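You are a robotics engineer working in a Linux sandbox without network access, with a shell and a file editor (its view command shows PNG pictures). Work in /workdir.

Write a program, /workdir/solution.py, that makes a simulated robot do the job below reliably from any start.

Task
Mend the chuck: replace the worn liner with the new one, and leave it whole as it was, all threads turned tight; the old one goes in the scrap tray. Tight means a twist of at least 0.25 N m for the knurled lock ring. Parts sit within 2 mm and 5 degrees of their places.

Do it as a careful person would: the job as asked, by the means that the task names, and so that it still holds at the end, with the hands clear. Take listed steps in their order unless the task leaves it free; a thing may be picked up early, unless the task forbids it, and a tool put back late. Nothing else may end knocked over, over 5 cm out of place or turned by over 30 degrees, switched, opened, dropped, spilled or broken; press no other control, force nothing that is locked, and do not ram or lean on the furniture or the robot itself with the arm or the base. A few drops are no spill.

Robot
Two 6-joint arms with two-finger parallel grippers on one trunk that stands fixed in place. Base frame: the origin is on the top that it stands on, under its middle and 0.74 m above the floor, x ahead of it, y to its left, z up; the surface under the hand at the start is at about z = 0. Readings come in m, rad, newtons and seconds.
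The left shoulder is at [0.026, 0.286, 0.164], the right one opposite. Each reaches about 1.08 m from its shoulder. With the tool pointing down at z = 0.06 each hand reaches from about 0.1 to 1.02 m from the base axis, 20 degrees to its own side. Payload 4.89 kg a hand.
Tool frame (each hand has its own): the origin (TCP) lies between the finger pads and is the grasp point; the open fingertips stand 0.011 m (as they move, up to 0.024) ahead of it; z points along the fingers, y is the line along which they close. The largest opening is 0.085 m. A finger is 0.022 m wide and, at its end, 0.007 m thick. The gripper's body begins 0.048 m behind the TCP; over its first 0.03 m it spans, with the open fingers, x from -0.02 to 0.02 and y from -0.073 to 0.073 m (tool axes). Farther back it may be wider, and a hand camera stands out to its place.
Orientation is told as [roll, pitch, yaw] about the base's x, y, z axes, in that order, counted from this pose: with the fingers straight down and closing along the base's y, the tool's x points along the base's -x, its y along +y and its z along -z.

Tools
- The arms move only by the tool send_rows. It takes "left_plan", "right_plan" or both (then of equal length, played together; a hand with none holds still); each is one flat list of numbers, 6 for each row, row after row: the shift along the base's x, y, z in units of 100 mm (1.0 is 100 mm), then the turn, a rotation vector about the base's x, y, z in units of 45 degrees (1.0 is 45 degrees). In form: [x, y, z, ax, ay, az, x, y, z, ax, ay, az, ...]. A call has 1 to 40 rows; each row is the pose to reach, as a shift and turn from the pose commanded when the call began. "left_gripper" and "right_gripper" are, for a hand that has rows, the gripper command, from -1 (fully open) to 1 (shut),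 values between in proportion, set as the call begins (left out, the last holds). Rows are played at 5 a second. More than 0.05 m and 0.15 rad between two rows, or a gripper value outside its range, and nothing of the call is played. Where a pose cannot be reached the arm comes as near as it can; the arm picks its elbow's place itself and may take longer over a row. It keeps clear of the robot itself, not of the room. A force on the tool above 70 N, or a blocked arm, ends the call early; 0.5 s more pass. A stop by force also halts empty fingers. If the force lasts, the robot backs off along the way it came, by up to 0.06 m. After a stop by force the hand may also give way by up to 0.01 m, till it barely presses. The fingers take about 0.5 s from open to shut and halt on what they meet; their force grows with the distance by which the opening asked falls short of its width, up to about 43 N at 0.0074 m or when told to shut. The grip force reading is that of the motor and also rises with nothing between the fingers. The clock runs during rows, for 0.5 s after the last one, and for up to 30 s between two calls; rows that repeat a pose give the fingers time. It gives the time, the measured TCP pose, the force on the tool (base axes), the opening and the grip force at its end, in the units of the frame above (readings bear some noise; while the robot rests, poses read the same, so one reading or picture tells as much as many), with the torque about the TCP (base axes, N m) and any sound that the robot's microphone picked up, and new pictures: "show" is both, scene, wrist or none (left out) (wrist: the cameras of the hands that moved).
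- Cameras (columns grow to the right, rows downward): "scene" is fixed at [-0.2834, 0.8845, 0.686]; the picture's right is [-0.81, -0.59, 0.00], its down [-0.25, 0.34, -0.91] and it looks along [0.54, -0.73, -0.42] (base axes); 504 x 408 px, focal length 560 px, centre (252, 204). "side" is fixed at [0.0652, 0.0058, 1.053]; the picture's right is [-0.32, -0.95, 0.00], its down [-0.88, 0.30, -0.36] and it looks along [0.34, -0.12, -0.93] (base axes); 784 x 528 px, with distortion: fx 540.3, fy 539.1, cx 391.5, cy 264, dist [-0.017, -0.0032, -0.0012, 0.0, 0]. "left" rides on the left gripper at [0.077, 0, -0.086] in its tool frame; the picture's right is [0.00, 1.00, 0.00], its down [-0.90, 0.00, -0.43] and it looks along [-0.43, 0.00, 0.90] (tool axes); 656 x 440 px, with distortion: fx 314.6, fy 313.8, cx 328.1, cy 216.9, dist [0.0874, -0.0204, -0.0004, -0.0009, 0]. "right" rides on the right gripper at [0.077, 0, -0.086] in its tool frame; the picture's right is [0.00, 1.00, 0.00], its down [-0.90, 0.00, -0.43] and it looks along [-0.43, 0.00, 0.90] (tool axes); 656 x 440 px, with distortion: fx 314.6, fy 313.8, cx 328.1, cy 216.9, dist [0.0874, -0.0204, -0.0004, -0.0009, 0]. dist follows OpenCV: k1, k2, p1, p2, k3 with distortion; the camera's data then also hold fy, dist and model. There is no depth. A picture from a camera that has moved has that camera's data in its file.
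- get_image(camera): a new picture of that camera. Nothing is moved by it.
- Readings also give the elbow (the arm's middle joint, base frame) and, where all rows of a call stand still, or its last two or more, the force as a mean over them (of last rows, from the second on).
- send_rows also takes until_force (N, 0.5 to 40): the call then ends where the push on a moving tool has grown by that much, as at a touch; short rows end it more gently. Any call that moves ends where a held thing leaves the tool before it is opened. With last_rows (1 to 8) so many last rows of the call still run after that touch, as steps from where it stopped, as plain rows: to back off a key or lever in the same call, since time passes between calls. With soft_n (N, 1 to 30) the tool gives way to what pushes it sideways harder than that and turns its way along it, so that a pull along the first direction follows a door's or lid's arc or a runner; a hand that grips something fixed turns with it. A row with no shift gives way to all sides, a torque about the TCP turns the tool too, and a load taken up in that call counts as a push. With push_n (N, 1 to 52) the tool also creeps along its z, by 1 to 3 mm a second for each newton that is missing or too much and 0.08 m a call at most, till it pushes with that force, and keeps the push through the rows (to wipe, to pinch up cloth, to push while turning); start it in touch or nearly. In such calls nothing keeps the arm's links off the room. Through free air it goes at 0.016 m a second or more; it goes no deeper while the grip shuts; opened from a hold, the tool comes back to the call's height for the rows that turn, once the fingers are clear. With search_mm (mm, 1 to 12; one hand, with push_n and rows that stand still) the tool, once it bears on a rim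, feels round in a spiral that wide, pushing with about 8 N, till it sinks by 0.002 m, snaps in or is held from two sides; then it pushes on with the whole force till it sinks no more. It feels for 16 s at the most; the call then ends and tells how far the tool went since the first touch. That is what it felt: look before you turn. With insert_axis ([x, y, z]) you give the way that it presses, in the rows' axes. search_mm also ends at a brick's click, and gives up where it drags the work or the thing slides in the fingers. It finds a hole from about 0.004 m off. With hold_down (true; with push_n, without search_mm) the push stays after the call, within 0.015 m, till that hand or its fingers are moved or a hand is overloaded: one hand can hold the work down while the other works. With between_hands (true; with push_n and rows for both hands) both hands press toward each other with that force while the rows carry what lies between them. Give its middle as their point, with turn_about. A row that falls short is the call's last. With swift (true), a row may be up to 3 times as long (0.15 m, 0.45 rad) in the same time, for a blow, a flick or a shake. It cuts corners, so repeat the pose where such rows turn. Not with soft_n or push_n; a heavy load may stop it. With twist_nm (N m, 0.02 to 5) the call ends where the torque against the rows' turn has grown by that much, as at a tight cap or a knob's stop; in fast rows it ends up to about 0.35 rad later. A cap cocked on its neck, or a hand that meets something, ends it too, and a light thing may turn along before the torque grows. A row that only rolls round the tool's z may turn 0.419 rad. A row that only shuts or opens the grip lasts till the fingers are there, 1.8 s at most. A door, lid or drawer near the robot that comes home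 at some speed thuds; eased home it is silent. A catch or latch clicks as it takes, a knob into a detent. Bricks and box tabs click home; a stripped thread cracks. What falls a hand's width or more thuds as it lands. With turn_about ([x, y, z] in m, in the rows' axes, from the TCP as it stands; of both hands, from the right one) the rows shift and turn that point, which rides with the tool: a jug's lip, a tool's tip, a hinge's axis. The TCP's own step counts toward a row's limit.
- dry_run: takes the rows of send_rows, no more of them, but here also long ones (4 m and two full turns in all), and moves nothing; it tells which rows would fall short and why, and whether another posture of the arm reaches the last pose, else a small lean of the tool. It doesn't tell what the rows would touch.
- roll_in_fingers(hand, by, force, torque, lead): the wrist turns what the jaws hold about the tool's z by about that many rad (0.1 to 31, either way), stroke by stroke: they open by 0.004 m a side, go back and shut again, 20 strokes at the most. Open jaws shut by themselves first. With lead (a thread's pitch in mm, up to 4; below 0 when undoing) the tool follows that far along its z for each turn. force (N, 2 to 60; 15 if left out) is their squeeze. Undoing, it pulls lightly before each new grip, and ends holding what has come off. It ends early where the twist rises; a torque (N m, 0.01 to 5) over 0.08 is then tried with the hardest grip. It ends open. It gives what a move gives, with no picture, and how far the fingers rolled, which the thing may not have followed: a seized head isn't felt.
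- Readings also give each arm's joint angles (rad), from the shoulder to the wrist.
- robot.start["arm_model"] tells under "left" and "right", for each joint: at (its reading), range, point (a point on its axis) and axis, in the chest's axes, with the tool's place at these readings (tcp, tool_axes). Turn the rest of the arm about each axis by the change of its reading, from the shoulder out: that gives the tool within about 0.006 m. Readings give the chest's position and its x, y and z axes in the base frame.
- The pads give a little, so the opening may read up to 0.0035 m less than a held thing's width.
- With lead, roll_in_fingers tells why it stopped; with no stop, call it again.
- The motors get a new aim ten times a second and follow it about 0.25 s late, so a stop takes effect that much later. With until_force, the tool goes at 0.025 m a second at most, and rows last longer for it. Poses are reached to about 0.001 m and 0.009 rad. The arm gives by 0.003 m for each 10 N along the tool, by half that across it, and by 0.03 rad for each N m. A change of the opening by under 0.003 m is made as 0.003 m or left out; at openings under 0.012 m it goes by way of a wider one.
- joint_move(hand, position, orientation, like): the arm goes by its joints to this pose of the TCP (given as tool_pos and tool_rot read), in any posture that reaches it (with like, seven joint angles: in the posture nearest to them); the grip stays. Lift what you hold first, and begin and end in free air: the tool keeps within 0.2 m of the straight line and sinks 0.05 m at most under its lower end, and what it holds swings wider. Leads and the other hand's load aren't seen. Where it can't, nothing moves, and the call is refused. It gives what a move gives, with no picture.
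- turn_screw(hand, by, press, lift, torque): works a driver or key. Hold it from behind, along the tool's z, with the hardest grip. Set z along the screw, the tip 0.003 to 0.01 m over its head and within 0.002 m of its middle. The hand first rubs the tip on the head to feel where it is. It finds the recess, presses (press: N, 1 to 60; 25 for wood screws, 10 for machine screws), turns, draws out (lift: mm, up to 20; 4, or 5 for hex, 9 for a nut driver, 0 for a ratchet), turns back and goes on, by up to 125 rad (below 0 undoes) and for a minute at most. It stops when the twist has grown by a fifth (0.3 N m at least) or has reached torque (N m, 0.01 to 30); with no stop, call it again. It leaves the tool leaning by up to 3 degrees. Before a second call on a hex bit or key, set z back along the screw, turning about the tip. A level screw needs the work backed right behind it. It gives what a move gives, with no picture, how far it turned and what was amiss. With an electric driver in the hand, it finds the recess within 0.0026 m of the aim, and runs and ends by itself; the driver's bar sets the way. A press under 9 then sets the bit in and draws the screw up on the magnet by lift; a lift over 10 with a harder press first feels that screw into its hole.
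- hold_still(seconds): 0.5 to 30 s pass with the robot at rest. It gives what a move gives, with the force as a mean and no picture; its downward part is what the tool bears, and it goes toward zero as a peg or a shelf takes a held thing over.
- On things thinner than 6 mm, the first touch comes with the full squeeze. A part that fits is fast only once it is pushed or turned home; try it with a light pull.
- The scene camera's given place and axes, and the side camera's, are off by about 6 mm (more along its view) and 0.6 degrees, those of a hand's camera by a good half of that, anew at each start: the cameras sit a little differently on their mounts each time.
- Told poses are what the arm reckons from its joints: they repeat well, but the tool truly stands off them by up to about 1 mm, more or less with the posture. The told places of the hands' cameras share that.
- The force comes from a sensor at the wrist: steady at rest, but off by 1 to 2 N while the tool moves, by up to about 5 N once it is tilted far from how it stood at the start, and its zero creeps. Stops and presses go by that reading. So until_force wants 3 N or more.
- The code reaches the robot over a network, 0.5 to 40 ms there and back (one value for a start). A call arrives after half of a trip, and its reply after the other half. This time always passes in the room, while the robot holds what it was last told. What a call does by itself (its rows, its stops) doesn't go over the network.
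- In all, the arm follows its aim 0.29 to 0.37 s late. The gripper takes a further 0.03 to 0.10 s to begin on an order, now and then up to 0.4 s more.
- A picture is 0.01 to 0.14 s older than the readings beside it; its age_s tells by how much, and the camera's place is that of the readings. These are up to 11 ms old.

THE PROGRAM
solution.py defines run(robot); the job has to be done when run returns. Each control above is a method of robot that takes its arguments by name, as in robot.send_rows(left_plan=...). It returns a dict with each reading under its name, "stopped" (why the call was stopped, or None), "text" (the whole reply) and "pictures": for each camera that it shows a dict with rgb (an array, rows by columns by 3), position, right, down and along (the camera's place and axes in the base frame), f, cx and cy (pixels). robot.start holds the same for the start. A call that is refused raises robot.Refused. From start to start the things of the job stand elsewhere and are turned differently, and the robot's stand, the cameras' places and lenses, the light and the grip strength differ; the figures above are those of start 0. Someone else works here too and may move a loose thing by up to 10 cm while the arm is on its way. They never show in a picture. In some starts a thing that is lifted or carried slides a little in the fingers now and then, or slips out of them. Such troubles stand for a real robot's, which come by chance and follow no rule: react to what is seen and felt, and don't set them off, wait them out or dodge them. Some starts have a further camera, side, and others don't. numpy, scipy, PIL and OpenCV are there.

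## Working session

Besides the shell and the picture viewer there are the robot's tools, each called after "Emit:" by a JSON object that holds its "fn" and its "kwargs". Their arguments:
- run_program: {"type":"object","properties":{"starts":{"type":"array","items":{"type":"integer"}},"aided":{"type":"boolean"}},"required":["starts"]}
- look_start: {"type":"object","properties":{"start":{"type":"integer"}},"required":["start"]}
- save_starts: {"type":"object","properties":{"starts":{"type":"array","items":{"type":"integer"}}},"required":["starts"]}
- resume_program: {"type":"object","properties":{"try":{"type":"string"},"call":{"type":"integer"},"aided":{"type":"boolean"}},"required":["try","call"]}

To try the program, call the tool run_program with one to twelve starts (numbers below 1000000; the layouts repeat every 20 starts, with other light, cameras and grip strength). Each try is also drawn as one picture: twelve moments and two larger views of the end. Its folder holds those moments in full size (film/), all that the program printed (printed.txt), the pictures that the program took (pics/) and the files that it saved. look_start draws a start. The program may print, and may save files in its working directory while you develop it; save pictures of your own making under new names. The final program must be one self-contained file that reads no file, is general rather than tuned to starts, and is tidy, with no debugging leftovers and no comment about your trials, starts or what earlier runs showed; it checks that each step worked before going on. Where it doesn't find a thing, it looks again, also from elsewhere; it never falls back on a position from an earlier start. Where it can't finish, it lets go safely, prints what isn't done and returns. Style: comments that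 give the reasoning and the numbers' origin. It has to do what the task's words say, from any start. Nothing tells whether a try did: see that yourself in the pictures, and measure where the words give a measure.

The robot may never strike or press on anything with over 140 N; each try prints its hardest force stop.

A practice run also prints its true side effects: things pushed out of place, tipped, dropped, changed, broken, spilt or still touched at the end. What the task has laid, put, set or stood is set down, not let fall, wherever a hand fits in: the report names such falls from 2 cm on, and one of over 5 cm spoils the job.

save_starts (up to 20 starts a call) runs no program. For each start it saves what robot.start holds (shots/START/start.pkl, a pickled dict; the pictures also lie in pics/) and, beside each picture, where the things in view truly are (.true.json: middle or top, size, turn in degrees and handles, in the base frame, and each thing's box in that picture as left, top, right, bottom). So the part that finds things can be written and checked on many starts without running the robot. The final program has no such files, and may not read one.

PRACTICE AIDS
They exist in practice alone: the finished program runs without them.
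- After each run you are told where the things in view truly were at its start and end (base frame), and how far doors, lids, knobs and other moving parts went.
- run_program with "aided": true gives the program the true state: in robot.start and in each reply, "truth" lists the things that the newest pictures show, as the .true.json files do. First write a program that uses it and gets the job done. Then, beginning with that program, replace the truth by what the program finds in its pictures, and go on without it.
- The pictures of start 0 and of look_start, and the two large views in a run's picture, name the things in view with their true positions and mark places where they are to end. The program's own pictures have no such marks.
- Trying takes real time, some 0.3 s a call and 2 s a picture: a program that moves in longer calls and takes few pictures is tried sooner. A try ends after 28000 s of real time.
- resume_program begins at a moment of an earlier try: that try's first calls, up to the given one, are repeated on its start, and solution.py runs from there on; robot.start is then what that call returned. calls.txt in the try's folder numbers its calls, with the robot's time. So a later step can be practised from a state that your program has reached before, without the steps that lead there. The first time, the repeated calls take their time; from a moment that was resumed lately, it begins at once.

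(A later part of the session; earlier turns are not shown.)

```bash
cd /workdir; cat src/c_plan.py
```

```text
# ---------------------------------------------------------------- room to move

CELL = 0.005
BENCH = np.stack(np.meshgrid(np.arange(-0.1, 0.75, CELL), np.arange(-0.55, 0.55, CELL), [0.0]), -1)[:, :, 0]
BODY_TOP = 0.071     # the chuck's body, on which the parts are stacked
BODY_BORE = 0.021


def disc(centre, radius, top):
    return np.array([[centre[0], centre[1], top]] + [
        [centre[0] + r * x, centre[1] + r * y, top] for r in (radius / 2, radius) for x, y, _ in CIRCLE[::2]])


class Room:
    """What stands where. Obstacles are upright columns, each given by its top point."""

    def __init__(self):
        self.bare = np.zeros(BENCH.shape[:2], bool)
        self.leaflet = np.zeros((0, 3))
        self.chuck = None
        self.tray = None
        self.parts = {}

    def on_chuck(self, point):
        return self.chuck is not None and np.linalg.norm((point - self.chuck)[:2]) < 0.03

    def seat(self, part):
        return self.chuck + UP * part.seat

    def in_tray(self, point):
        return self.tray is not None and np.all(abs((point - self.tray.centre) @ self.tray.axes)[:2] < TRAY[:2] / 2)

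    def rim(self, part):
        """The mouth of the chuck's bore, into which a liner sinks out of sight."""
        return self.chuck + CIRCLE * BODY_BORE + UP * BODY_TOP if part.soft else None

    def lookalikes(self, part=None):
        """The leaflet has pictures of all parts, and the tray has the collar's colour."""
        return [self.leaflet] + ([tray_corners(self.tray)] if part is COLLAR and self.tray else [])

    def columns(self, handled=None, at_chuck=False):
        """All obstacles but the part being handled, and but the chuck if the work is done on it."""
        found = [self.leaflet]
        if self.chuck is not None and not at_chuck:
            plate = BENCH[~self.bare & (np.linalg.norm(BENCH - self.chuck, axis=-1) < 0.078)]
            found += [plate + UP * 0.012, disc(self.chuck, 0.047, 0.045), disc(self.chuck, 0.027, BODY_TOP)]
        if self.tray is not None:
            corners = np.array([[1, 1, 0], [-1, 1, 0], [-1, -1, 0], [1, -1, 0], [1, 1, 0]]) * (TRAY / 2 - 0.002)
            walls = np.vstack([np.linspace(a, b, 24) for a, b in zip(corners, corners[1:])])
            found.append(self.tray.centre + walls @ self.tray.axes.T + UP * TRAY[2])
        for part, pose in self.parts.items():
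            if part is not handled and not (at_chuck and self.on_chuck(pose.centre)):
                found.append(disc(pose.centre, part.radius, pose.centre[2] + standing(part, pose.tilt)))
        return np.vstack(found)

    def free_spots(self, handled):
        """Places on the bench to lay a part aside: with room all round, and then near the chuck."""
        free = self.bare.copy()
        cells = np.round((self.columns(handled)[:, 1::-1] - BENCH[0, 0, 1::-1]) / CELL).astype(int)
        free[tuple(cells[np.all((cells >= 0) & (cells < free.shape), 1)].T)] = False
        room = distance_transform_edt(np.pad(free, 1))[1:-1, 1:-1] * CELL
        worth = np.where(room > 0.05, 10 * np.minimum(room, 0.09) - np.linalg.norm(BENCH - self.chuck, axis=-1), -np.inf)
        spots = []
        while len(spots) < 6 and worth.max() > -np.inf:
            spots.append(BENCH.reshape(-1, 3)[worth.argmax()])
            worth[np.linalg.norm(BENCH - spots[-1], axis=-1) < 0.07] = -np.inf
        return spots


def standing(part, tilt):
    """How high the part's middle is over its lowest point."""
    return part.half * abs(np.cos(tilt)) + part.radius * abs(np.sin(tilt))


def lift_needed(balls, columns, margin):
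    """How far balls (x, y, z, radius) must be raised to clear the columns; not above zero if they do."""
    reach = balls[:, 3:] + margin
    within = reach ** 2 - ((balls[:, None, :2] - columns[:, :2]) ** 2).sum(-1)
    lift = np.where(within > 0, columns[:, 2] + np.sqrt(abs(within)) - balls[:, 2:3], -1)
    over_bench = np.where(balls[:, 3] > 0.02, reach[:, 0] - balls[:, 2], -1)   # only fingers may go near it
    return max(lift.max(initial=-1), over_bench.max())


# ---------------------------------------------------------------- the hands
# A tool pose is [x, y, z, roll, pitch, yaw], its yaw not wrapped, so that it tells how the wrist is wound.

SIDES = {"left": 1, "right": -1}
FULL_OPENING = 0.085


def hand_axes(pose):
    """Ahead, sideways (the closing line) and back along the fingers; the unit matrix for an upright hand."""
    return Rotation.from_euler("xyz", pose[3:]).as_matrix()


def aimed(point, distance, pitch=0.0, yaw=0.0):
    """The tool pose whose fingers point at a point from that distance."""
    pose = np.array([*point, 0.0, pitch, yaw])
    pose[:3] += distance * hand_axes(pose)[:, 2]
    return pose


def backed(pose, distance):
    return aimed(pose[:3], distance, *pose[4:])


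def raised(pose, height):
    return pose + [0, 0, height, 0, 0, 0]


def fingertips(opening):
    """How far the fingertips stand ahead of the TCP; they swing forward as they close."""
    return np.interp(opening, (0.030, 0.049, 0.058, FULL_OPENING), (0.024, 0.0215, 0.020, 0.011))


class Hands:
    """The robot's calls, for the one hand that is at work."""

    def __init__(self, robot):
        self.robot, self.reply, self.side = robot, robot.start, "left"
        self.mounts = {side: np.zeros(6) for side in SIDES}

    def read(self, name):
        return np.array(self.reply[f"{self.side}_{name}"], float)

    @property
    def pose(self):
        pose, joints = np.concatenate([self.read("tool_pos"), self.read("tool_rot")]), self.read("joint angles")
        wound = (joints[6] - joints[0]) * SIDES[self.side]
        pose[5] += 2 * np.pi * round((wound - pose[5]) / (2 * np.pi))
        return pose

    @property
    def opening(self):
        return float(self.read("gripper_width"))

    @property
    def holding(self):
        return self.read("grasp_force") > 2 and self.opening > 0.02

    def shot(self):
        return Shot(self.robot.get_image(camera=self.side)["pictures"][self.side], self.mounts[self.side])

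    def plan(self, poses):
        """Rows, as send_rows takes them, that lead from the present pose through the given ones."""
        start = self.pose
        rows = [[*(pose - start)[:3] / 0.1,
                 *Rotation.from_matrix(hand_axes(pose) @ hand_axes(start).T).as_rotvec() / (np.pi / 4)]
                for pose in poses]
        return {f"{self.side}_plan": np.ravel(rows).tolist()}

    def steps(self, path, shift, angle):
        poses = [self.pose]
        for goal in path:
            change = goal - poses[-1]
            count = int(np.ceil(max(np.linalg.norm(change[:3]) / shift, np.linalg.norm(change[3:]) / angle, 1)))
            poses += list(np.linspace(poses[-1], goal, count + 1)[1:])
        return poses[1:]

    def reaches(self, path):
        return "fall short" not in self.robot.dry_run(**self.plan(self.steps(path, 0.3, 1.0)))["text"]

    def move(self, *path, step=0.04, **limits):
        """Go through the poses in straight lines. True if the hand got to the last one."""
        poses = self.steps(path, step, 0.13) + [path[-1]]
        for first in range(0, len(poses), 40):
            self.reply = self.robot.send_rows(**self.plan(poses[first:first + 40]), **limits)
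            if self.reply["stopped"]:
                return False
            if np.linalg.norm((self.pose - poses[first:first + 40][-1])[:3]) > 0.004:
                return False
        return np.linalg.norm((self.pose - path[-1])[3:]) < 0.05

    def settle(self, pose):
        """One move lands within a millimetre; repeating it gets closer."""
        for _ in range(3):
            if not self.move(pose, step=0.02) or np.linalg.norm((self.pose - pose)[:3]) < 0.0004:
                break

    def grip(self, opening):
        self.reply = self.robot.send_rows(**self.plan([self.pose] * 3),
                                          **{f"{self.side}_gripper": 1 - 2 * opening / FULL_OPENING})

    def balls(self, pose, opening, load=None):
        """The hand, its wrist and its load at a pose, as balls (x, y, z, radius)."""
        pad, tip = opening / 2, fingertips(opening)
        finger = [(x, pad + 0.0035, 0.004 - tip, 0.004) for x in (-0.008, 0, 0.008)]
        finger += [(0, pad + 0.012, 0.036 - tip, 0.013), (0, pad + 0.016, 0.04, 0.016), (0, 0.052, 0.066, 0.021)]
        body = [(0, 0, 0.09, 0.042), (0, 0, 0.14, 0.045), (0, 0, 0.19, 0.045), (0, 0, 0.242, 0.06),
                (-0.083, 0, 0.102, 0.03)]
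        balls = np.array(finger + [(x, -y, z, r) for x, y, z, r in finger] + body + ([load] if load else []))
        axes = hand_axes(pose)
        balls[:, :3] = pose[:3] + balls[:, :3] @ axes.T
        # The wrist's middle is 0.242 m behind the TCP and 0.134 m beside the plane in which the arm bends;
        # a link of 0.1 m, square to the tool, leads from it to the end of the forearm.
        wrist = pose[:3] + 0.242 * axes[:, 2]
        out = (wrist - self.robot.start["arm_model"][self.side]["point"][0])[:2]
        heading = np.arctan2(out[1], out[0]) + SIDES[self.side] * np.arcsin(min(1, 0.134 / np.linalg.norm(out)))
        normal = turn(UP * heading)[:, 1]
        joint = wrist + 0.1 * unit(np.cross(axes[:, 2], normal))
        return np.vstack([balls, [*joint, 0.06], [*(joint + 0.127 * SIDES[self.side] * normal), 0.06]])
```

```bash
cd /workdir; cat src/a_see.py; cat src/z_dbg.py; cat an.py; cat src/xlib.py; cat src/x2.py; cat mkx.sh
```

```text
from dataclasses import dataclass

import cv2
import numpy as np
from scipy.ndimage import distance_transform_edt, map_coordinates
from scipy.spatial.transform import Rotation

UP = np.array([0.0, 0.0, 1.0])


class Unfinished(Exception):
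    """The job cannot go on; the text says why."""


# ---------------------------------------------------------------- the things

@dataclass(frozen=True)
class Part:
    """A turned part. Its profiles are (radius, height over its middle) in mm, top first."""
    name: str
    colour: str
    outside: tuple
    bore: tuple
    seat: float      # height of its middle once it is laid on the chuck
    depth: float     # how far ahead of the TCP its middle is held
    squeeze: float   # the opening asked for in order to hold it
    soft: bool = False

    @property
    def radius(self):
        return max(r for r, _ in self.outside) / 1000

    @property
    def half(self):
        return self.outside[0][1] / 1000


LINER_OUTSIDE = ((18.5, 12), (19.7, 10.6), (19.7, -10.6), (18.5, -12))
LINER_BORE = ((15.5, 12), (14.3, 10), (14.3, -10), (15.5, -12))
RING = Part("lock ring", "blue", ((26.7, 15), (28.6, 12.3), (28.6, -12.3), (26.7, -15)),
            ((18.9, 15), (17.8, 12), (25, -15)), 0.081, 0.008, 0.050)
COLLAR = Part("collar", "yellow", ((23.1, 7.7), (24, 6.6), (24, -7.7)),
              ((16.2, 7.7), (15.4, 2.7), (21, -7.7)), 0.0787, 0.0155, 0.043)
WORN = Part("worn liner", "brown", LINER_OUTSIDE, LINER_BORE, 0.070, 0.022, 0.033, True)
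NEW = Part("new liner", "red", LINER_OUTSIDE, LINER_BORE, 0.070, 0.022, 0.033, True)
RING_TIGHT = 0.075
TRAY = np.array([0.120, 0.100, 0.035])
TRAY_FLOOR = 0.004
LEAFLET = np.array([0.135, 0.420, 0.265])


@dataclass
class Pose:
    """Where a part is: its middle, its own axes as columns, and how well that matches the pictures."""
    centre: np.ndarray
    axes: np.ndarray
    match: float = 0.0

    @property
    def axis(self):
        return self.axes[:, 2]

    @property
    def tilt(self):
        return float(np.arccos(np.clip(self.axis[2], -1, 1)))


def turn(vector):
    return Rotation.from_rotvec(vector).as_matrix()


def unit(vector):
    return vector / (np.linalg.norm(vector, axis=-1, keepdims=True) + 1e-12)


# ---------------------------------------------------------------- seeing

class Shot:
    """A hand camera's picture, freed of distortion and sorted into colours."""

    def __init__(self, picture, mount):
        self.f, self.middle = picture["f"], np.array([picture["cx"], picture["cy"]])
        lens = np.array([[self.f, 0, self.middle[0]], [0, picture.get("fy", self.f), self.middle[1]], [0, 0, 1]])
        ideal = lens.copy()
        ideal[1, 1] = self.f
        self.rgb = cv2.undistort(picture["rgb"], lens, np.array(picture.get("dist", [0.0] * 5)), None, ideal)
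        u, _, v = np.linalg.svd(np.column_stack([picture["right"], picture["down"], picture["along"]]))
        self.told = np.array(picture["position"], float), u @ v
        self.remount(mount)

        log = np.log(cv2.GaussianBlur(self.rgb.astype(np.float32), (0, 0), 0.8) + 6)
        red, blue, light = log[..., 0] - log[..., 1], log[..., 2] - log[..., 1], log[..., 1]
        mat = (red < -0.15) & (blue < 0.05) & (blue > -0.35) & (blue - red < 0.4) & (light > 3.7)
        if mat.any():
            red, blue, light = (c - np.median(c[mat]) for c in (red, blue, light))
        # Glare washes the anodised ring and the brass out, so the brighter a pixel, the less colour it needs.
        bluish = np.interp(self.rgb[..., 2], (210, 255), (0.56, 0.15))
        burnt = self.rgb > 248
        yellowish = np.interp(self.rgb[..., 0], (200, 255), (0.32, 0.12))
        self.masks = {
            "mat": (abs(red) < 0.12) & (abs(blue) < 0.11),
            "blue": (blue - red > bluish) & (blue > 0.6 * bluish) | burnt[..., 2] & (self.rgb[..., 0] < 230),
            "yellow": (blue < -yellowish) & (red < 0.75) | burnt[..., 0] & burnt[..., 1],
            "red": (red > 0.75) & (blue > -0.45),
            "brown": (red > 0.36) & (red < 0.62) & (blue > -0.22) & (blue < 0.04),
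            "white": (abs(red - 0.28) < 0.14) & (abs(blue - 0.1) < 0.14) & (light > -0.3),
        }

    def remount(self, mount):
        """Correct the told place by a shift and a turn in the camera's own axes."""
        position, axes = self.told
        self.position, self.axes = position + axes @ mount[:3], axes @ turn(mount[3:])

    def pixels(self, points):
        seen = (points - self.position) @ self.axes
        return self.middle + self.f * seen[..., :2] / np.maximum(seen[..., 2:], 1e-3)

    def ray(self, pixels):
        flat = (pixels - self.middle) / self.f
        return unit(np.concatenate([flat, np.ones_like(flat[..., :1])], -1) @ self.axes.T)

    def at_height(self, pixels, height):
        ray = self.ray(pixels)
        return self.position + ray * (height - self.position[2]) / np.minimum(ray[..., 2:], -1e-3)

    def shows(self, colour, points):
        column, row = np.moveaxis(self.pixels(points), -1, 0)
        return map_coordinates(self.masks[colour].astype(np.uint8), [row, column], order=0) > 0

    def cleaned(self, colour):
        square = np.ones((3, 3), np.uint8)
        mask = cv2.morphologyEx(self.masks[colour].astype(np.uint8), cv2.MORPH_OPEN, square)
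        return cv2.morphologyEx(mask, cv2.MORPH_CLOSE, square)

    def blobs(self, colour, without=()):
        """The convex outlines of the patches of one colour, leaving out bodies given as points."""
        mask = self.cleaned(colour)
        for body in without:
            ahead = body[(body - self.position) @ self.axes[:, 2] > 0.02]
            if len(ahead) > 2:
                cv2.fillConvexPoly(mask, np.round(hull(self.pixels(ahead))).astype(np.int32), 0)
        found = cv2.findContours(mask, cv2.RETR_EXTERNAL, cv2.CHAIN_APPROX_NONE)[0]
        return [hull(outline.astype(float)) for outline in found if len(outline) > 30]

    def edges(self, colour, around=None, radius=0.0):
        """Points on the borders of a colour, to a fraction of a pixel, and the borders' outward normals."""
        mask = self.cleaned(colour)
        found = cv2.findContours(mask, cv2.RETR_LIST, cv2.CHAIN_APPROX_NONE)[0]
        points = np.vstack([np.zeros((0, 2), int)] + [c[::2, 0] for c in found if len(c) > 15])
        if around is not None:
            points = points[self.ray(points) @ unit(around - self.position) > np.cos(np.arctan2(
                radius, np.linalg.norm(around - self.position)))]
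        down, right = np.gradient(cv2.GaussianBlur(mask.astype(np.float32), (0, 0), 2.0))
        normals = -unit(np.column_stack([slope[points[:, 1], points[:, 0]] for slope in (right, down)]))
        # A mask's border lies wherever its threshold falls; the true edge is the steepest change near it.
        along = np.arange(-3, 4.01, 0.25)
        column, row = np.moveaxis(points[:, None] + along[:, None] * normals[:, None], -1, 0)
        profile = np.stack([map_coordinates(self.rgb[..., c].astype(np.float32), [row, column], order=1,
                                            mode="nearest") for c in range(3)], -1)
        along = along[2:-2]
        change = np.linalg.norm(profile[:, 4:] - profile[:, :-4], axis=-1) * np.exp(-((along - 0.5) / 3) ** 2)
        peak = np.maximum(change - 0.6 * change.max(1, keepdims=True), 0)
        peak = peak * (abs(along - along[change.argmax(1)][:, None]) < 1.3) + 1e-9
        return points + (peak @ along / peak.sum(1))[:, None] * normals, normals


ANGLES = np.linspace(0, 2 * np.pi, 48, endpoint=False)
CIRCLE = np.column_stack([np.cos(ANGLES), np.sin(ANGLES), 0 * ANGLES])
NO_MATCH = 50.0   # pixels: the misfit given to an edge that no line of the model can stand for


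def circles(profile, pose):
    return pose.centre + np.array([CIRCLE * r + UP * z for r, z in profile]) @ pose.axes.T / 1000


def hull(pixels):
    pixels = pixels.reshape(-1, 2)
    return pixels[cv2.convexHull(pixels.astype(np.float32), returnPoints=False)[:, 0]]


def beyond(polygons, edges, sign=1):
    """How far each edge point lies outside the overlap of convex polygons.

    With sign -1 the overlap is a hole in the colour. An edge that faces the wrong way does not match.
    """
    points, facing = edges
    normals, offsets = [], []
    for corners in polygons:
        normal = unit(np.roll(corners, -1, 0) - corners) @ [[0, -1], [1, 0]]
        normal *= np.sign(np.sum(normal * (corners - corners.mean(0))))
        normals.append(normal)
        offsets.append(np.sum(normal * corners, 1))
    normals = np.vstack(normals)
    distance = points @ normals.T - np.concatenate(offsets)
    agrees = sign * np.sum(normals[distance.argmax(1)] * facing, 1) > 0.6
    return np.where(agrees, distance.max(1), NO_MATCH)


def misfit(shot, part, pose, edges):
    """Each edge point's distance in pixels from the nearest line along which the part's colour may end.

    These are its silhouette and the gap seen through its bore, and also the two rims of the face
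    toward the camera, since walls in shadow lose their colour.
    """
    outside, bore = shot.pixels(circles(part.outside, pose)), shot.pixels(circles(part.bore, pose))
    face = 0 if pose.axis @ (shot.position - pose.centre) > 0 else -1
    lines = np.array([beyond([hull(outside)], edges), beyond([outside[face]], edges),
                      beyond(bore, edges, -1), beyond([bore[face]], edges, -1)])
    return lines[abs(lines).argmin(0), np.arange(lines.shape[1])]


def solve(residuals, spread, scales=(8, 4, 2, 1)):
    """Robust Gauss-Newton from zero, with a Gaussian prior of the given spread on each unknown.

    The scale beyond which a residual counts as a stray edge shrinks from round to round.
    """
    spread = np.array(spread, float)
    x, eye = np.zeros(len(spread)), np.eye(len(spread))
    for scale in np.repeat(scales, 3):
        r = residuals(x * spread)
        slopes = np.column_stack([(residuals((x + 1e-4 * step) * spread) - r) / 1e-4 for step in eye])
        # Neighbouring edge points share their errors, so each counts as a reading good to 2 pixels.
        weight = (abs(slopes).max(1) < 1000) / (1 + (r / scale) ** 2) ** 1.5 / 2.0 ** 2
        x -= np.linalg.solve(slopes.T @ (slopes * weight[:, None]) + eye, slopes.T @ (weight * r) + x)
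    return x * spread


def covered(shot, part, pose):
    """The share of the part's expected picture that has its colour."""
    model = np.zeros(shot.rgb.shape[:2], np.uint8)
    cv2.fillConvexPoly(model, np.round(hull(shot.pixels(circles(part.outside, pose)))).astype(np.int32), 1)
    face = 0 if pose.axis @ (shot.position - pose.centre) > 0 else -1
    cv2.fillConvexPoly(model, np.round(shot.pixels(circles(part.bore, pose)[face])).astype(np.int32), 0)
    return shot.masks[part.colour][model > 0].sum() / max(model.sum(), 1)


def fit(shots, part, guesses, shift, tip, rim=None):
    """The pose that best explains the shots, starting from each guess in turn.

    shift (three values) and tip (two) say how far off a guess may be, along and about its own axes.
    Where the part vanishes behind the given rim, its colour ends at an edge that is not its own.
    """
    reach = 1.2 * np.hypot(part.radius, part.half) + max(shift)
    edges = []
    for shot in shots:
        found = shot.edges(part.colour, guesses[0].centre, reach)
        own = slice(None) if rim is None else abs(beyond([shot.pixels(rim)], found)) > 3
        edges.append((found[0][own], found[1][own]))
    if min(len(points) for points, _ in edges) < 20:
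        return Pose(guesses[0].centre, guesses[0].axes)
    poses = []
    for guess in guesses:
        def moved(x):
            return Pose(guess.centre + guess.axes @ x[:3], turn(guess.axes[:, :2] @ x[3:]) @ guess.axes)

        def residuals(x):
            return np.concatenate([misfit(s, part, moved(x), e) for s, e in zip(shots, edges)])

        x = solve(residuals, list(shift) + list(tip))
        pose = moved(x)
        pose.on_line = np.mean(1 / (1 + (residuals(x) / 1.5) ** 2))
        pose.cover = min(covered(shot, part, pose) for shot in shots)
        pose.match = pose.on_line * min(1.0, pose.cover / 0.6)
        poses.append(pose)
    best = max(poses, key=lambda pose: pose.match)
    return best if best.match > poses[0].match + 0.03 else poses[0]


def calibrate(shots, guess):
    """A hand camera's mounting error and the chuck's axis, from several shots of the mounted ring."""
    edges = [shot.edges(RING.colour, guess, 0.05) for shot in shots]

    def residuals(x):
        for shot in shots:
            shot.remount(x[:6])
        ring = Pose(guess + [x[6], x[7], 0], np.eye(3))
        return np.concatenate([misfit(s, RING, ring, e) for s, e in zip(shots, edges)])

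    x = solve(residuals, [0.003] * 3 + [0.005] * 3 + [0.01] * 2, (16, 8, 4, 2, 1))
    return x[:6], guess + [x[6], x[7], 0], np.mean(abs(residuals(x)) < 1.5)


# ======== DEBUG WRAPPER ========
import pickle, builtins, time, traceback
np.set_printoptions(precision=4, suppress=True, linewidth=200)
_log = open('log.txt', 'a'); _depth = [0]; _n = [0]; _J = [None]; _calls = [0]; _truth = {}
_NM = {'lock ring': 'knurled lock ring', 'collar': 'brass collar', 'worn liner': 'worn liner', 'new liner': 'new liner'}
def L(*a):
    t = _J[0].hands.reply['t'] if _J[0] else 0
    builtins.print('%6.1f #%d' % (t, _calls[0]), '  ' * _depth[0], *a, file=_log); _log.flush()
def S(x):
    if isinstance(x, Part): return x.name
    if isinstance(x, Pose): return 'Pose(%s tilt %.1f m %.2f)' % (x.centre, np.degrees(x.tilt), x.match)
    if isinstance(x, Shot): return 'shot%d' % x.n
    if isinstance(x, (list, tuple)): return '[' + ','.join(S(y) for y in x[:6]) + ']'
    if callable(x) or hasattr(x, '__next__'): return '_'
    return str(x)
def _wrap(cls, name):
    f = getattr(cls, name)
    def g(self, *a, **k):
        L('>', name, *[S(x) for x in a] if name != 'choose' else []); _depth[0] += 1
        try: r = f(self, *a, **k)
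        finally: _depth[0] -= 1
        extra = ''
        if name == 'check_hold': extra = 'hold %s lean %.3f' % (self.hold, self.lean)
        if name == 'calibrate': extra = '%s %s' % (self.hands.mounts[self.hands.side], self.room.chuck)
        L('<', name, S(r), extra); return r
    setattr(cls, name, g)
for _m in 'survey calibrate change_hands choose go_above locate_tray inspect locate still_there pick lift check_hold lay release deliver lies_right bring straddle roll unscrew tighten stack_is_whole finish'.split():
    if hasattr(Job, _m): _wrap(Job, _m)
_fit = fit
def fit(shots, part, guesses, *a, **k):
    p = _fit(shots, part, guesses, *a, **k); t = shots[-1].truth.get(_NM[part.name])
    if a[0][0] != 0.01:
        L('fit', S(shots), part.name, S(p), 'line %.2f cover %.2f' % (getattr(p, 'on_line', 0), getattr(p, 'cover', 0)), ('ERR %s true tilt %s' % (np.round((p.centre - t['centre']) * 1e3, 1), t['tilt'])) if t else '')
    return p
_fit_tray = fit_tray
def fit_tray(shot, *a):
    p = _fit_tray(shot, *a)
    if p and p.match > 0.4: L('tray', S(shot), S(p))
    return p
def _shot(self):
    o = self.robot.get_image(camera=self.side); s = Shot(o['pictures'][self.side], self.mounts[self.side])
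    _n[0] += 1; s.n = _n[0]; s.truth = {t['name']: t for t in o.get('truth') or []}
    pic = dict(o['pictures'][self.side]); pic['rgb'] = None
    cv2.imwrite('s%03d.png' % s.n, o['pictures'][self.side]['rgb'][:, :, ::-1])
    pickle.dump({'pic': pic, 'mount': self.mounts[self.side], 'hand': self.side, 'truth': o.get('truth'), 'state': {k: v for k, v in self.reply.items() if k not in ('pictures', 'truth')}}, open('s%03d.pkl' % s.n, 'wb'))
    return s
Hands.shot = _shot
_move = Hands.move
def _mv(self, *path, **k):
    r = _move(self, *path, **k)
    if not r or 'until_force' in k: L('move', self.side, path[-1], '->', self.pose, 'F', self.read('contact_force'), r, (self.reply['stopped'] or '')[:100], self.reply.get('sound') or '')
    return r
Hands.move = _mv
class _Proxy:
    def __init__(s, r): s._r = r; s.dry = 0
    def __getattr__(s, k):
        v = getattr(s._r, k)
        if k in ('send_rows', 'get_image', 'roll_in_fingers', 'dry_run', 'hold_still'):
            def g(**kw):
                _calls[0] += 1; o = v(**kw)
                if k == 'dry_run' and 'fall short' in o['text']: s.dry += 1; L('dry', o['text'][:130].replace('\n', ' '))
                if k == 'roll_in_fingers': L('rolled', o.get('fingers rolled'), o.get('strokes'), o[kw['hand'] + '_tool_pos'], o[kw['hand'] + '_tool_rot'], o.get('sound'))
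                return o
            return g
        return v
_init = Job.__init__
def _i(self, robot): _init(self, robot); _J[0] = self
Job.__init__ = _i
_run = run
def run(robot):
    t0 = time.time()
    try: _run(_Proxy(robot))
    except Exception:
        L(traceback.format_exc()); builtins.print(traceback.format_exc()[-1200:])
    builtins.print('calls', _calls[0], 'shots', _n[0], 'real %.0f' % (time.time() - t0))
"""anomalies in a debug log"""
import sys,re,glob,numpy as np
def short(l): return re.sub(r' +',' ',l.replace('Pose','')).strip()[:175]
for run in sorted(sum([glob.glob('runs/'+a+'*') for a in sys.argv[1:]],[])):
    try: L=open(run+'/log.txt').read().splitlines()
    except Exception: continue
    print('=====',run,open(run+'/printed.txt').read().strip().replace('\n',' | ')[-150:].replace('the new liner is in, the lock ring is tight and the worn liner lies in the scrap tray',''))
    laid=False; seq=[]
    for l in L:
        s=short(l); show=False
        m=re.search(r'ERR \[([^\]]*)\] true tilt (\d+)',l)
        if ' fit ' in l:
            mt=float(re.search(r' m ([\d.]+)\)',l).group(1)); show=mt<0.5
            if m:
                e=np.array(m.group(1).split(),float); tl=float(re.search(r'tilt ([\d.]+) m',l).group(1))
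                show|=np.hypot(*e[:2])>2.2 or abs(e[2])>3.2 or abs(tl-int(m.group(2)))>4.5
        if re.search(r'< (still_there|lift|lay|straddle|go_above|check_hold|stack_is_whole|tighten) False|< (inspect|choose) None|Traceback|Error',l): show=True
        if ' move ' in l and 'False' in l and 'force on the tool changed' not in l: show=True
        if '< lay True' in l: laid=True
        if '< lies_right' in l:
            if laid and 'False' in l: show=True
            laid=False
        if '> bring' in l: seq.append(s.split()[1]+' '+' '.join(s.split()[3:5])[:12].replace('bring ',''))
        if '> change_hands' in l: seq.append('<>')
        if show: print('  ',s)
    print('   seq:',' '.join(seq),'| dry fails',sum(' dry ' in l for l in L))

class X:
    def __init__(s, robot):
        s.robot=robot; s.j=Job(_Proxy(robot)); s.h=h=s.j.hands
        h.side='right' if robot.start['right_tool_pos'][2]<.2 else 'left'
        c=h.pose[:3]*[1,1,0]
        s.c=np.array([.3595,-.0494,0]) if c[1]<0 else np.array([.3599,.1002,0]); s.j.room.chuck=s.c
    def truth(s):
        t=s.robot.get_image(camera=s.h.side)['truth']; return ' '.join('%s %.0f z%.3f'%(x['name'][-4:],x['yaw'],x['centre'][2]) for x in sorted(t,key=lambda x:x['name']) if x['name'][-4:] in('ring','llar'))
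    def spin(s,a,step=.1,dz=None,**k):
        h=s.h; n=int(np.ceil(abs(a)/step-1e-6)); dz=a*.002/2/np.pi if dz is None else dz
        h.reply=s.j.robot.send_rows(**{h.side+'_plan':np.ravel([[0,0,dz*(i+1)/n/.1,0,0,a*(i+1)/n/(np.pi/4)] for i in range(n)]).tolist()},**k)
        return '%.2f%s%s'%(h.read('torque')[2],'!' if h.reply['stopped'] else '',h.reply.get('sound') or '')
    def regrip(s,yaw,opening,z=.083):
        h=s.h; p=aimed(s.c,z,0,yaw); h.grip(.068); h.move(p); h.settle(p); h.grip(opening)
    def state(s):
        h=s.h; return 'yaw %.2f z %.4f grip %.0f F %s Txy %s | %s'%(h.pose[5],h.pose[2],h.read('grasp_force'),h.read('contact_force'),h.read('torque')[:2],s.truth())
    def setup0(s):
        j=s.j; h=s.h; h.side='right'; r=j.room
        h.mounts={'right':np.array([0.0005,0.0008,0.0068,0.003,0.0055,0.002]),'left':np.array([0.0014,-0.0002,-0.0014,0.005,0.003,0.0014])}
        s.c=r.chuck=np.array([.3595,-.0494,0]); j.chucks={'right':r.chuck,'left':r.chuck}; r.bare[:]=True
        r.parts[RING]=Pose(np.array([.2205,-.0496,.0152]),np.eye(3))
    def rows(s,angles,**k):
        h=s.h
        h.reply=s.j.robot.send_rows(**{h.side+'_plan':np.ravel([[0,0,0,0,0,a/(np.pi/4)] for a in angles]).tolist()},**k)
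        return '%.2f%s%s'%(h.read('torque')[2],'!' if h.reply['stopped'] else '',h.reply.get('sound') or '')
    def raw(s,rows,**k):
        h=s.h; rows=np.array(rows,float)/([.1]*3+[np.pi/4]*3)
        h.reply=s.j.robot.send_rows(**{h.side+'_plan':rows.ravel().tolist()},**k)
        return '%.2f%s%s'%(h.read('torque')[2],'!' if h.reply['stopped'] else '',h.reply.get('sound') or '')
    def ring(s):
        t=[q for q in s.robot.get_image(camera=s.h.side)['truth'] if 'ring' in q['name']]; return int(t[0]['yaw'])%360

def run(robot):
    x=X(robot); h=x.h; print(x.truth())
    for i in range(12):
        m=['tilt','side','up','axial'][i%4]
        x.regrip(1.0+.13*i,.049,.083); a=x.ring()
        n=25; k=np.arange(1,n+1); ph=k*2*np.pi/6; env=np.minimum(1,np.minimum(k,n-k)/2)
        rows=np.zeros((n,6)); rows[:,5]=-.04*k
        if m=='tilt': rows[:,3]=.05*np.cos(ph)*env; rows[:,4]=.05*np.sin(ph)*env
        if m=='side': rows[:,0]=.004*np.cos(ph)*env; rows[:,1]=.004*np.sin(ph)*env
        if m=='up': rows[:,2]=.006*env
        if m=='axial': rows[:,2]=.007*np.cos(ph)*env
        print(m,a,x.raw(rows),x.state())
    h.grip(.07)
#!/bin/bash
cd /workdir; cat src/xlib.py src/x2.py > /tmp/x.py; ./mk.sh /tmp/x.py
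```

```bash
cd /workdir; for d in runs/04[0-6]*; do echo "== $d"; cut -c1-170 $d/printed.txt | head -14; done
```

```text
== runs/040_start0
yaw 2.00 z 0.0844 grip 25 F [-3.2 -2.2  3. ] Txy [ 0.1  -0.22] | llar -89 z0.079 ring -15 z0.076
fwd 0.03 0.03 0.02 0.04 0.03 0.03 0.03 0.03 yaw 1.68 z 0.0842 grip 25 F [ 4.8  2.5 -0.7] Txy [0.06 0.04] | llar -89 z0.079 ring -33 z0.076
fwd 0.03 0.02 0.03 0.03 0.03 0.02 0.04 0.01 yaw 1.36 z 0.0841 grip 24 F [ 4.7  2.  -0.7] Txy [ 0.02 -0.13] | llar -89 z0.079 ring -53 z0.076
fwd 0.03 0.02 0.02 0.02 0.04 0.02 0.02 0.04 yaw 1.03 z 0.0840 grip 24 F [ 0.7 -3.2  0.5] Txy [-0.21 -0.44] | llar -89 z0.079 ring -72 z0.076
fwd 0.03 0.02 0.04 0.03 0.03 0.00 -0.07 0.10 yaw 0.72 z 0.0838 grip 23 F [ 1.8 -3.6  0.4] Txy [-0.14 -0.16] | llar -90 z0.079 ring -91 z0.076
fwd -0.02 -0.01 0.19 -0.01 0.00 0.06 0.09 0.07 yaw 0.40 z 0.0837 grip 22 F [ 1.5 -3.1 -0.1] Txy [ 0.33 -0.15] | llar -91 z0.079 ring -110 z0.075
fwd 0.08 0.16 0.10 0.09 0.15 0.09 0.04 0.09 yaw 0.08 z 0.0836 grip 22 F [ 0.4 -4.7  0.6] Txy [ 0.19 -0.15] | llar -92 z0.079 ring -129 z0.075
fwd 0.07 0.05 0.10 0.03 0.10 0.03 0.03 0.04 yaw -0.24 z 0.0835 grip 21 F [-1.1 -1.   0.7] Txy [-0.07  0.02] | llar -93 z0.078 ring -148 z0.075
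fwd 0.08 0.12 0.03 0.05 0.11 0.16 0.53 0.71 yaw -0.54 z 0.0835 grip 22 F [ 0.1 -0.7  0.2] Txy [ 0.05 -0.08] | llar -95 z0.078 ring -163 z0.075
fwd 0.74 0.63 0.67 0.38 0.65 0.57 0.53 0.49 yaw -0.86 z 0.0841 grip 28 F [-1.1 -0.1  0.3] Txy [ 0.06 -0.22] | llar -98 z0.078 ring -167 z0.075
== runs/041_start0
collar yaw 0.00 z 0.1875 grip 0 F [-0.6 -0.7 -0.9] Txy [ 0.07 -0.1 ] | llar -90 z0.078 ring -84 z0.015 [ 0.3601 -0.0489  0.0762]
placed yaw 0.00 z 0.1910 grip 0 F [ 0.  -1.2 -0.4] Txy [ 0.15 -0.02] | llar -90 z0.078 ring -83 z0.081
16.493 None yaw -0.78 z 0.0856 grip 0 F [-0.3 -0.3 -0.6] Txy [ 0.02 -0.06] | llar -90 z0.078 ring 55 z0.076
fwd 0.04 -0.04 0.03 0.04 yaw 2.50 z 0.0829 grip 21 F [-4.  -3.5  0.5] Txy [ 0.19 -0.1 ] | llar -90 z0.078 ring 33 z0.076
fwd 0.04 -0.02 0.04 0.04 yaw 2.10 z 0.0829 grip 20 F [-2.5 -1.6  2.9] Txy [-0.02 -0.04] | llar -90 z0.078 ring 11 z0.076
fwd 0.02 0.03 -0.03 0.04 yaw 1.70 z 0.0830 grip 19 F [ 1.2  1.3 -0.1] Txy [-0.02 -0.1 ] | llar -90 z0.078 ring -11 z0.076
fwd 0.03 0.03 0.04 0.03 yaw 1.30 z 0.0829 grip 20 F [-1.  -1.  -0.8] Txy [-0.03 -0.05] | llar -90 z0.078 ring -34 z0.076
fwd 0.03 0.04 0.01 0.04 yaw 0.90 z 0.0828 grip 19 F [ 2.  -3.7 -1.1] Txy [ 0.08 -0.15] | llar -90 z0.078 ring -57 z0.076
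fwd 0.02 0.00 0.02 0.01 yaw 0.50 z 0.0829 grip 19 F [ 2.1 -4.5 -0.3] Txy [-0.12 -0.25] | llar -90 z0.078 ring -79 z0.076
fwd 0.05 0.02 0.00 0.00 yaw 0.10 z 0.0830 grip 18 F [ 2.  -4.8 -0.4] Txy [-0.09 -0.16] | llar -90 z0.078 ring -102 z0.075
fwd 0.00 -0.03 0.04 0.04 yaw -0.30 z 0.0831 grip 18 F [ 1.7 -4.8 -0.9] Txy [ 0.1 -0.2] | llar -90 z0.078 ring -124 z0.075
fwd 0.05 0.04 0.03 0.00 yaw -0.70 z 0.0830 grip 18 F [ 2.8 -4.3  0.1] Txy [-0.01 -0.08] | llar -90 z0.078 ring -146 z0.075
fwd 0.03 0.03 0.03 0.03 yaw -1.10 z 0.0830 grip 17 F [ 0.4  0.7 -0.5] Txy [ 0.16 -0.37] | llar -90 z0.078 ring -169 z0.075
fwd 0.04 0.04 0.03 0.03 yaw -1.50 z 0.0831 grip 17 F [ 1.7  0.8 -0.7] Txy [ 0.   -0.02] | llar -90 z0.078 ring 168 z0.075
== runs/042_start0
fwd -0.01 0.00 -0.01 -0.01 yaw 2.50 z 0.0831 grip 0 F [-0.6 -0.3 -0.9] Txy [ 0.02 -0.12] | llar 89 z0.008 ring -84 z0.015
fwd -0.01 -0.01 -0.01 0.00 yaw 2.10 z 0.0835 grip 0 F [-0.6  0.  -0.7] Txy [-0.02 -0.13] | llar 89 z0.008 ring -84 z0.015
fwd 0.00 0.00 0.00 0.00 yaw 1.70 z 0.0832 grip 0 F [-0.5 -0.3 -0.3] Txy [ 0.01 -0.09] | llar 89 z0.008 ring -84 z0.015
fwd -0.01 -0.02 -0.02 0.00 yaw 1.30 z 0.0829 grip 0 F [-0.7 -0.1 -0.6] Txy [ 0.   -0.13] | llar 89 z0.008 ring -84 z0.015
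fwd 0.00 0.00 -0.01 -0.01 yaw 0.90 z 0.0832 grip 0 F [-0.3 -0.9 -0.7] Txy [ 0.1  -0.07] | llar 89 z0.008 ring -84 z0.015
fwd -0.01 -0.01 -0.01 -0.01 yaw 0.50 z 0.0829 grip 0 F [-0.5 -0.5 -0.3] Txy [ 0.05 -0.1 ] | llar 89 z0.008 ring -84 z0.015
fwd -0.02 0.00 -0.01 0.00 yaw 0.10 z 0.0833 grip 0 F [-0.8 -0.4  0. ] Txy [ 0.03 -0.15] | llar 89 z0.008 ring -84 z0.015
fwd -0.01 -0.01 -0.02 0.00 yaw -0.30 z 0.0830 grip 0 F [-0.7 -0.6 -0.6] Txy [ 0.08 -0.13] | llar 89 z0.008 ring -84 z0.015
fwd -0.01 0.00 -0.01 0.00 yaw -0.70 z 0.0832 grip 0 F [ 0.2 -0.3 -0.7] Txy [ 0.03 -0.01] | llar 89 z0.008 ring -84 z0.015
fwd -0.01 -0.02 -0.02 0.00 yaw -1.10 z 0.0829 grip 0 F [-0.6 -0.6 -0.1] Txy [ 0.06 -0.1 ] | llar 89 z0.008 ring -84 z0.015
fwd -0.01 -0.02 -0.01 -0.01 yaw -1.50 z 0.0838 grip 0 F [-1.2 -0.8 -0.1] Txy [ 0.11 -0.18] | llar 89 z0.008 ring -84 z0.015
fwd -0.01 -0.02 -0.01 -0.03 yaw -1.90 z 0.0836 grip 0 F [-0.6 -0.3 -1. ] Txy [ 0.03 -0.12] | llar 89 z0.008 ring -84 z0.015
fwd 0.00 -0.01 -0.01 -0.01 yaw -2.30 z 0.0833 grip 0 F [-0.6 -0.8  0.2] Txy [ 0.11 -0.12] | llar 89 z0.008 ring -84 z0.015
back -0.01 0.00 -0.01 -0.02 -0.01 -0.01 -0.01 -0.02 -0.01 -0.01 yaw -2.00 z 0.0835 grip 0 F [-0.7 -0.7 -0.1] Txy [ 0.09 -0.14] | llar 89 z0.008 ring -84 z0.015
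== runs/043_start0
collar yaw 0.00 z 0.1869 grip 0 F [-0.9 -0.5 -0.4] Txy [ 0.04 -0.15] | llar -85 z0.078 ring -84 z0.015 [ 0.3599 -0.05    0.0766]
placed yaw 0.00 z 0.1906 grip 0 F [-0.9  0.  -0.5] Txy [-0.03 -0.16] | llar -85 z0.078 ring -83 z0.081
16.493 None yaw -0.80 z 0.0838 grip 0 F [-0.6 -0.9 -0.9] Txy [ 0.1 -0.1] | llar -85 z0.078 ring 55 z0.076
fwd -0.04 0.04 -0.02 0.04 yaw 2.50 z 0.0836 grip 25 F [ 3.2 -2.3 -0.8] Txy [ 0.08 -0.15] | llar -85 z0.078 ring 33 z0.076
fwd -0.02 0.03 0.03 0.03 yaw 2.10 z 0.0834 grip 24 F [ 0.7  1.4 -0.3] Txy [-0.32  0.17] | llar -85 z0.078 ring 10 z0.076
fwd 0.03 0.01 0.04 0.01 yaw 1.70 z 0.0831 grip 25 F [-2.3 -1.7  2. ] Txy [ 0.11 -0.31] | llar -85 z0.078 ring -12 z0.076
fwd -0.01 0.03 0.02 0.03 yaw 1.30 z 0.0829 grip 23 F [-1.4 -1.1  1.7] Txy [-0.07 -0.05] | llar -85 z0.078 ring -35 z0.076
fwd 0.05 -0.01 0.01 0.04 yaw 0.90 z 0.0829 grip 24 F [ 1.  -4.1 -0.5] Txy [0.1 0. ] | llar -85 z0.078 ring -57 z0.076
fwd 0.04 0.04 -0.01 -0.01 yaw 0.50 z 0.0829 grip 22 F [ 1.7 -2.8 -0.7] Txy [-0.23 -0.36] | llar -85 z0.078 ring -79 z0.076
fwd -0.03 0.03 0.03 -0.05 yaw 0.10 z 0.0829 grip 22 F [ 1.6 -4.  -1. ] Txy [ 0.02 -0.21] | llar -85 z0.078 ring -101 z0.075
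fwd -0.05 0.03 0.04 0.01 yaw -0.30 z 0.0829 grip 21 F [ 0.7 -4.1 -0.7] Txy [ 0.35 -0.12] | llar -85 z0.078 ring -124 z0.075
fwd -0.01 0.05 0.03 0.04 yaw -0.70 z 0.0829 grip 21 F [ 3.2 -0.9 -0.4] Txy [ 0.13 -0.33] | llar -85 z0.078 ring -146 z0.075
fwd 0.03 0.04 0.04 0.04 yaw -1.10 z 0.0829 grip 20 F [ 2.9 -1.8 -0.5] Txy [-0.18  0.17] | llar -85 z0.078 ring -168 z0.075
fwd 0.00 0.03 0.03 0.03 yaw -1.50 z 0.0828 grip 21 F [ 0.5 -4.4 -0.3] Txy [-0.06 -0.16] | llar -85 z0.078 ring 169 z0.075
== runs/044_start0
llar -90 z0.079 ring -90 z0.075
push yaw 2.00 z 0.0850 grip 43 F [ 0.   5.5 15.5] Txy [0.09 0.09] | llar -90 z0.079 ring -90 z0.075
   fwd 0.06 0.02 0.03 yaw 1.40 z 0.0847 grip 42 F [ 0.1  6.7 16.9] Txy [0.01 0.22] | llar -90 z0.078 ring -124 z0.075
   fwd 0.01 0.03 0.06 yaw 0.80 z 0.0824 grip 38 F [ 1.2  1.6 11.8] Txy [0.05 0.12] | llar -90 z0.078 ring -151 z0.075
   fwd 0.96 0.51 0.97 yaw 0.23 z 0.0794 grip 36 F [-0.7  1.6  5. ] Txy [0.05 0.1 ] | llar -90 z0.078 ring -151 z0.075
push yaw 2.10 z 0.0851 grip 42 F [-3.8  3.  14.9] Txy [ 0.13 -0.01] | llar -90 z0.078 ring -151 z0.075
   fwd 0.26 1.10 0.67 yaw 1.52 z 0.0803 grip 42 F [-0.6 -0.4  4.1] Txy [0.01 0.13] | llar -90 z0.078 ring -151 z0.075
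push yaw 2.20 z 0.0848 grip 42 F [-6.5  0.  14.1] Txy [ 0.15 -0.26] | llar -90 z0.078 ring -151 z0.075
   fwd 0.51 0.61 0.89 yaw 1.62 z 0.0802 grip 43 F [-1.3 -1.4  3.6] Txy [-0.07 -0.13] | llar -90 z0.078 ring -151 z0.075
push yaw 2.31 z 0.0842 grip 38 F [-1.9  3.  13. ] Txy [-0.01  0.03] | llar -90 z0.078 ring -151 z0.075
   fwd 0.79 0.30 1.16 yaw 1.74 z 0.0796 grip 40 F [-0.1 -2.2  4.5] Txy [0.06 0.07] | llar -90 z0.078 ring -151 z0.075
push yaw 2.31 z 0.0833 grip 33 F [-9.  -0.4 17. ] Txy [0.09 0.06] | llar -90 z0.078 ring -151 z0.075
   fwd 0.71 0.30 1.06 yaw 1.74 z 0.0781 grip 36 F [-5.4 -6.5  2.9] Txy [ 0.03 -0.1 ] | llar -90 z0.078 ring -151 z0.075
push yaw 2.32 z 0.0829 grip 34 F [-13.2  -8.9  16.4] Txy [0.   0.25] | llar -90 z0.078 ring -151 z0.075
== runs/045_start1
llar -102 z0.078 ring -154 z0.075
push yaw 2.00 z 0.0843 grip 36 F [-2.7  2.6 12.6] Txy [ 0.18 -0.04] | llar -102 z0.078 ring -154 z0.075
   fwd 0.04 0.03 0.08 yaw 1.40 z 0.0839 grip 37 F [-6.   2.2 16.7] Txy [ 0.12 -0.16] | llar -102 z0.078 ring 172 z0.075
   fwd 0.54 1.08 0.98 yaw 0.83 z 0.0803 grip 36 F [-2.2  0.   6. ] Txy [ 0.07 -0.08] | llar -102 z0.078 ring 165 z0.075
push yaw 2.10 z 0.0837 grip 29 F [-9.2  1.6 16.8] Txy [0.05 0.11] | llar -102 z0.078 ring 165 z0.075
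   fwd 0.94 0.58 1.13 yaw 1.53 z 0.0801 grip 31 F [-3.6 -2.4  6.1] Txy [0.05 0.13] | llar -102 z0.078 ring 165 z0.075
push yaw 2.19 z 0.0838 grip 36 F [-4.5  2.1 16.7] Txy [0.04 0.06] | llar -102 z0.078 ring 166 z0.075
   fwd 1.25 0.83 0.49 yaw 1.60 z 0.0794 grip 34 F [-1.4 -1.5  4.5] Txy [ 0.03 -0.05] | llar -102 z0.078 ring 165 z0.075
push yaw 2.30 z 0.0844 grip 36 F [-4.2  2.5 15.7] Txy [-0.09  0.16] | llar -101 z0.078 ring 165 z0.075
   fwd 0.38 0.99 0.62 yaw 1.72 z 0.0798 grip 35 F [-1.4 -0.2  4.8] Txy [-0.04  0.07] | llar -101 z0.078 ring 165 z0.075
push yaw 2.40 z 0.0847 grip 36 F [-4.6  2.6 15.1] Txy [-0.07  0.32] | llar -101 z0.078 ring 165 z0.075
   fwd 0.47 1.16 0.84 yaw 1.82 z 0.0803 grip 36 F [-4.  -3.4  5.8] Txy [-0.06  0.21] | llar -101 z0.078 ring 165 z0.075
push yaw 2.50 z 0.0848 grip 36 F [-3.  -1.2 14.2] Txy [-0.27  0.42] | llar -101 z0.078 ring 165 z0.075
   fwd 0.73 0.59 0.98 yaw 1.93 z 0.0802 grip 37 F [-5.1 -2.9  6.9] Txy [0.07 0.05] | llar -101 z0.078 ring 165 z0.075
== runs/046_start0
llar -87 z0.078 ring -151 z0.075
tilt 209 0.81 yaw 0.02 z 0.0828 grip 42 F [ 2.4 -4.6  0. ] Txy [ 0.09 -0.04] | llar -87 z0.078 ring -151 z0.075
side 209 1.17 yaw 0.17 z 0.0831 grip 40 F [ 1.9 -0.5  0.1] Txy [ 0.02 -0.08] | llar -87 z0.078 ring -151 z0.075
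up 209 0.13 yaw 0.27 z 0.0879 grip 34 F [ 2.2  0.4 10.2] Txy [0.13 0.  ] | llar -87 z0.078 ring -151 z0.075
axial 209 0.51 yaw 0.41 z 0.0831 grip 43 F [ 5.3 -6.8  0. ] Txy [0.17 0.05] | llar -87 z0.078 ring -151 z0.075
tilt 209 0.81 yaw 0.55 z 0.0825 grip 42 F [ 5.5 -3.2 -0.2] Txy [0.1  0.08] | llar -87 z0.078 ring -151 z0.075
side 209 1.23 yaw 0.70 z 0.0831 grip 40 F [ 2.8 -2.2 -0.1] Txy [ 0.06 -0.17] | llar -87 z0.078 ring -151 z0.075
up 209 0.14 yaw 0.79 z 0.0876 grip 33 F [ 0.9 -0.8  9.9] Txy [0.15 0.15] | llar -87 z0.078 ring -151 z0.075
axial 209 0.50 yaw 0.93 z 0.0828 grip 43 F [ 4.9 -1.8  0.2] Txy [0.01 0.01] | llar -87 z0.078 ring -151 z0.075
tilt 209 0.82 yaw 1.07 z 0.0829 grip 42 F [ 3.  -0.4 -0.2] Txy [ 0.02 -0.05] | llar -87 z0.078 ring -151 z0.075
side 209 1.22 yaw 1.21 z 0.0828 grip 40 F [ 2.5 -1.  -0.2] Txy [ 0.03 -0.13] | llar -87 z0.078 ring -151 z0.075
up 209 0.24 yaw 1.32 z 0.0881 grip 37 F [ 2.5  0.4 11.3] Txy [0.11 0.16] | llar -87 z0.078 ring -151 z0.075
axial 209 0.23 yaw 1.32 z 0.0797 grip 38 F [3.4 0.9 0.4] Txy [ 0.   -0.12] | llar -87 z0.078 ring -151 z0.075
```

```bash
cd /workdir; cat src/b_room.py; ls runs/012_start0 | grep -v '^s[0-9]'; ls runs | tail -40 | tr '\n' ' '
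```

```text
def spot(shot, part, height, without=()):
    """Places at the given height where a patch has the part's colour and about its size."""
    places = []
    for outline in shot.blobs(part.colour, without):
        middle, size, _ = cv2.minAreaRect(shot.at_height(outline, height)[:, :2].astype(np.float32))
        if min(size) > 0.8 * part.half + 0.4 * part.radius and max(size) < 3.6 * part.radius:
            places.append(np.array([*middle, height]))
    return places


def meeting_point(lines):
    """The point nearest to several lines, each a point and a unit direction."""
    across = [np.eye(3) - np.outer(way, way) for _, way in lines]
    return np.linalg.lstsq(sum(across), sum(a @ point for a, (point, _) in zip(across, lines)), rcond=None)[0]


def tray_corners(tray):
    """The outline of the tray's top and foot; its corners are rounded and its walls draw in downward."""
    quarter = np.array([[-0.012, 0.0], [-0.0035, -0.0035], [0.0, -0.012]]) + TRAY[:2] / 2
    outline = np.vstack([quarter * [x, y] for x in (1, -1) for y in (1, -1)])
    levels = [np.column_stack([outline * scale, np.full(len(outline), z)]) for scale, z in ((1, TRAY[2]), (0.93, 0))]
    return tray.centre + np.vstack(levels) @ tray.axes.T


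def fit_tray(shot, last, without):
    """The scrap tray's pose by its silhouette. Its match is the share of that outline that was seen."""
    guesses = [] if last is None else [last]
    for outline in shot.blobs("yellow", without):
        middle, size, degrees = cv2.minAreaRect(shot.at_height(outline, TRAY[2])[:, :2].astype(np.float32))
        if 0.7 * TRAY[1] < max(size) < 1.6 * TRAY[0]:
            guesses += [Pose(np.array([*middle, 0]), turn(UP * np.radians(degrees + d))) for d in (0, 90)]
    poses = []
    for guess in guesses:
        edges = shot.edges("yellow", guess.centre, 0.11)

        def moved(x):
            return Pose(guess.centre + [x[0], x[1], 0], turn(UP * x[2]) @ guess.axes)

        def residuals(x):
            return beyond([hull(shot.pixels(tray_corners(moved(x))))], edges)

        x = solve(residuals, (0.02, 0.02, 0.2), (16, 8, 4, 2))
        pose = moved(x)
        length = cv2.arcLength(hull(shot.pixels(tray_corners(pose))).astype(np.float32), True)
        pose.match = 2 * np.sum(abs(residuals(x)) < 3) / length   # edge points lie two pixels apart
        poses.append(pose)
    return max(poses, key=lambda pose: pose.match, default=None)


def fit_leaflet(shots):
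    """Points on the leaflet's stand, found by its foot: the longest white edge on the mat that faces the robot."""
    feet, facing = [], []
    for shot in shots:
        points, normals = shot.edges("white")
        foot, before = shot.at_height(points, 0), shot.at_height(points + 8 * normals, 0)
        keep = shot.shows("mat", before) & (abs(foot[:, 0] - 0.42) < 0.3) & (abs(foot[:, 1]) < 0.5)
        feet.append(foot[keep])
        facing.append(unit(before - foot)[keep])
    feet, facing = np.vstack(feet), np.vstack(facing)
    votes, line = 40, None
    for heading in np.arange(-0.8, 0.8, 0.01):
        axes = turn(UP * heading)
        near = feet[facing @ axes[:, 0] < -0.9] @ axes
        for distance in np.arange(0.0, 0.9, 0.004):
            on = near[abs(near[:, 0] - distance) < 0.005]
            if len(on) > votes:
                votes, line = len(on), (axes, on)
    if line is None:
        return np.zeros((0, 3))
    axes, on = line
    # If less than its width was seen, the rest may lie on either side.
    right, left = np.percentile(on[:, 1], [1, 99])
    right, left = min(right, left - LEAFLET[1]) - 0.01, max(left, right + LEAFLET[1]) + 0.01
    back, along = (a.ravel() for a in np.meshgrid(np.arange(0, 0.2, 0.01), np.arange(right, left + 0.005, 0.01)))
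    height = np.minimum(back / LEAFLET[0], 1) * LEAFLET[2]
    return np.column_stack([on[:, 0].mean() - 0.003 + back, along, height]) @ axes.T
calls.txt
film
film.png
log.txt
pics
printed.txt
solution.py
009_start8 010_start0 011_start0 012_start0 012_start1 013_start0 014_start0 015_start0 016_start0 017_start0 018_start0 019_start0 020_start0 021_start0 022_start0 023_start0 024_start0 025_start0 026_start0 027_start0 028_start1 029_start0 030_start0 031_start0 032_start0 033_start0 034_start0 035_start0 036_start0 037_start0 038_start0 039_start1 040_start0 041_start0 042_start0 043_start0 044_start0 045_start1 046_start0 047_start1 
```

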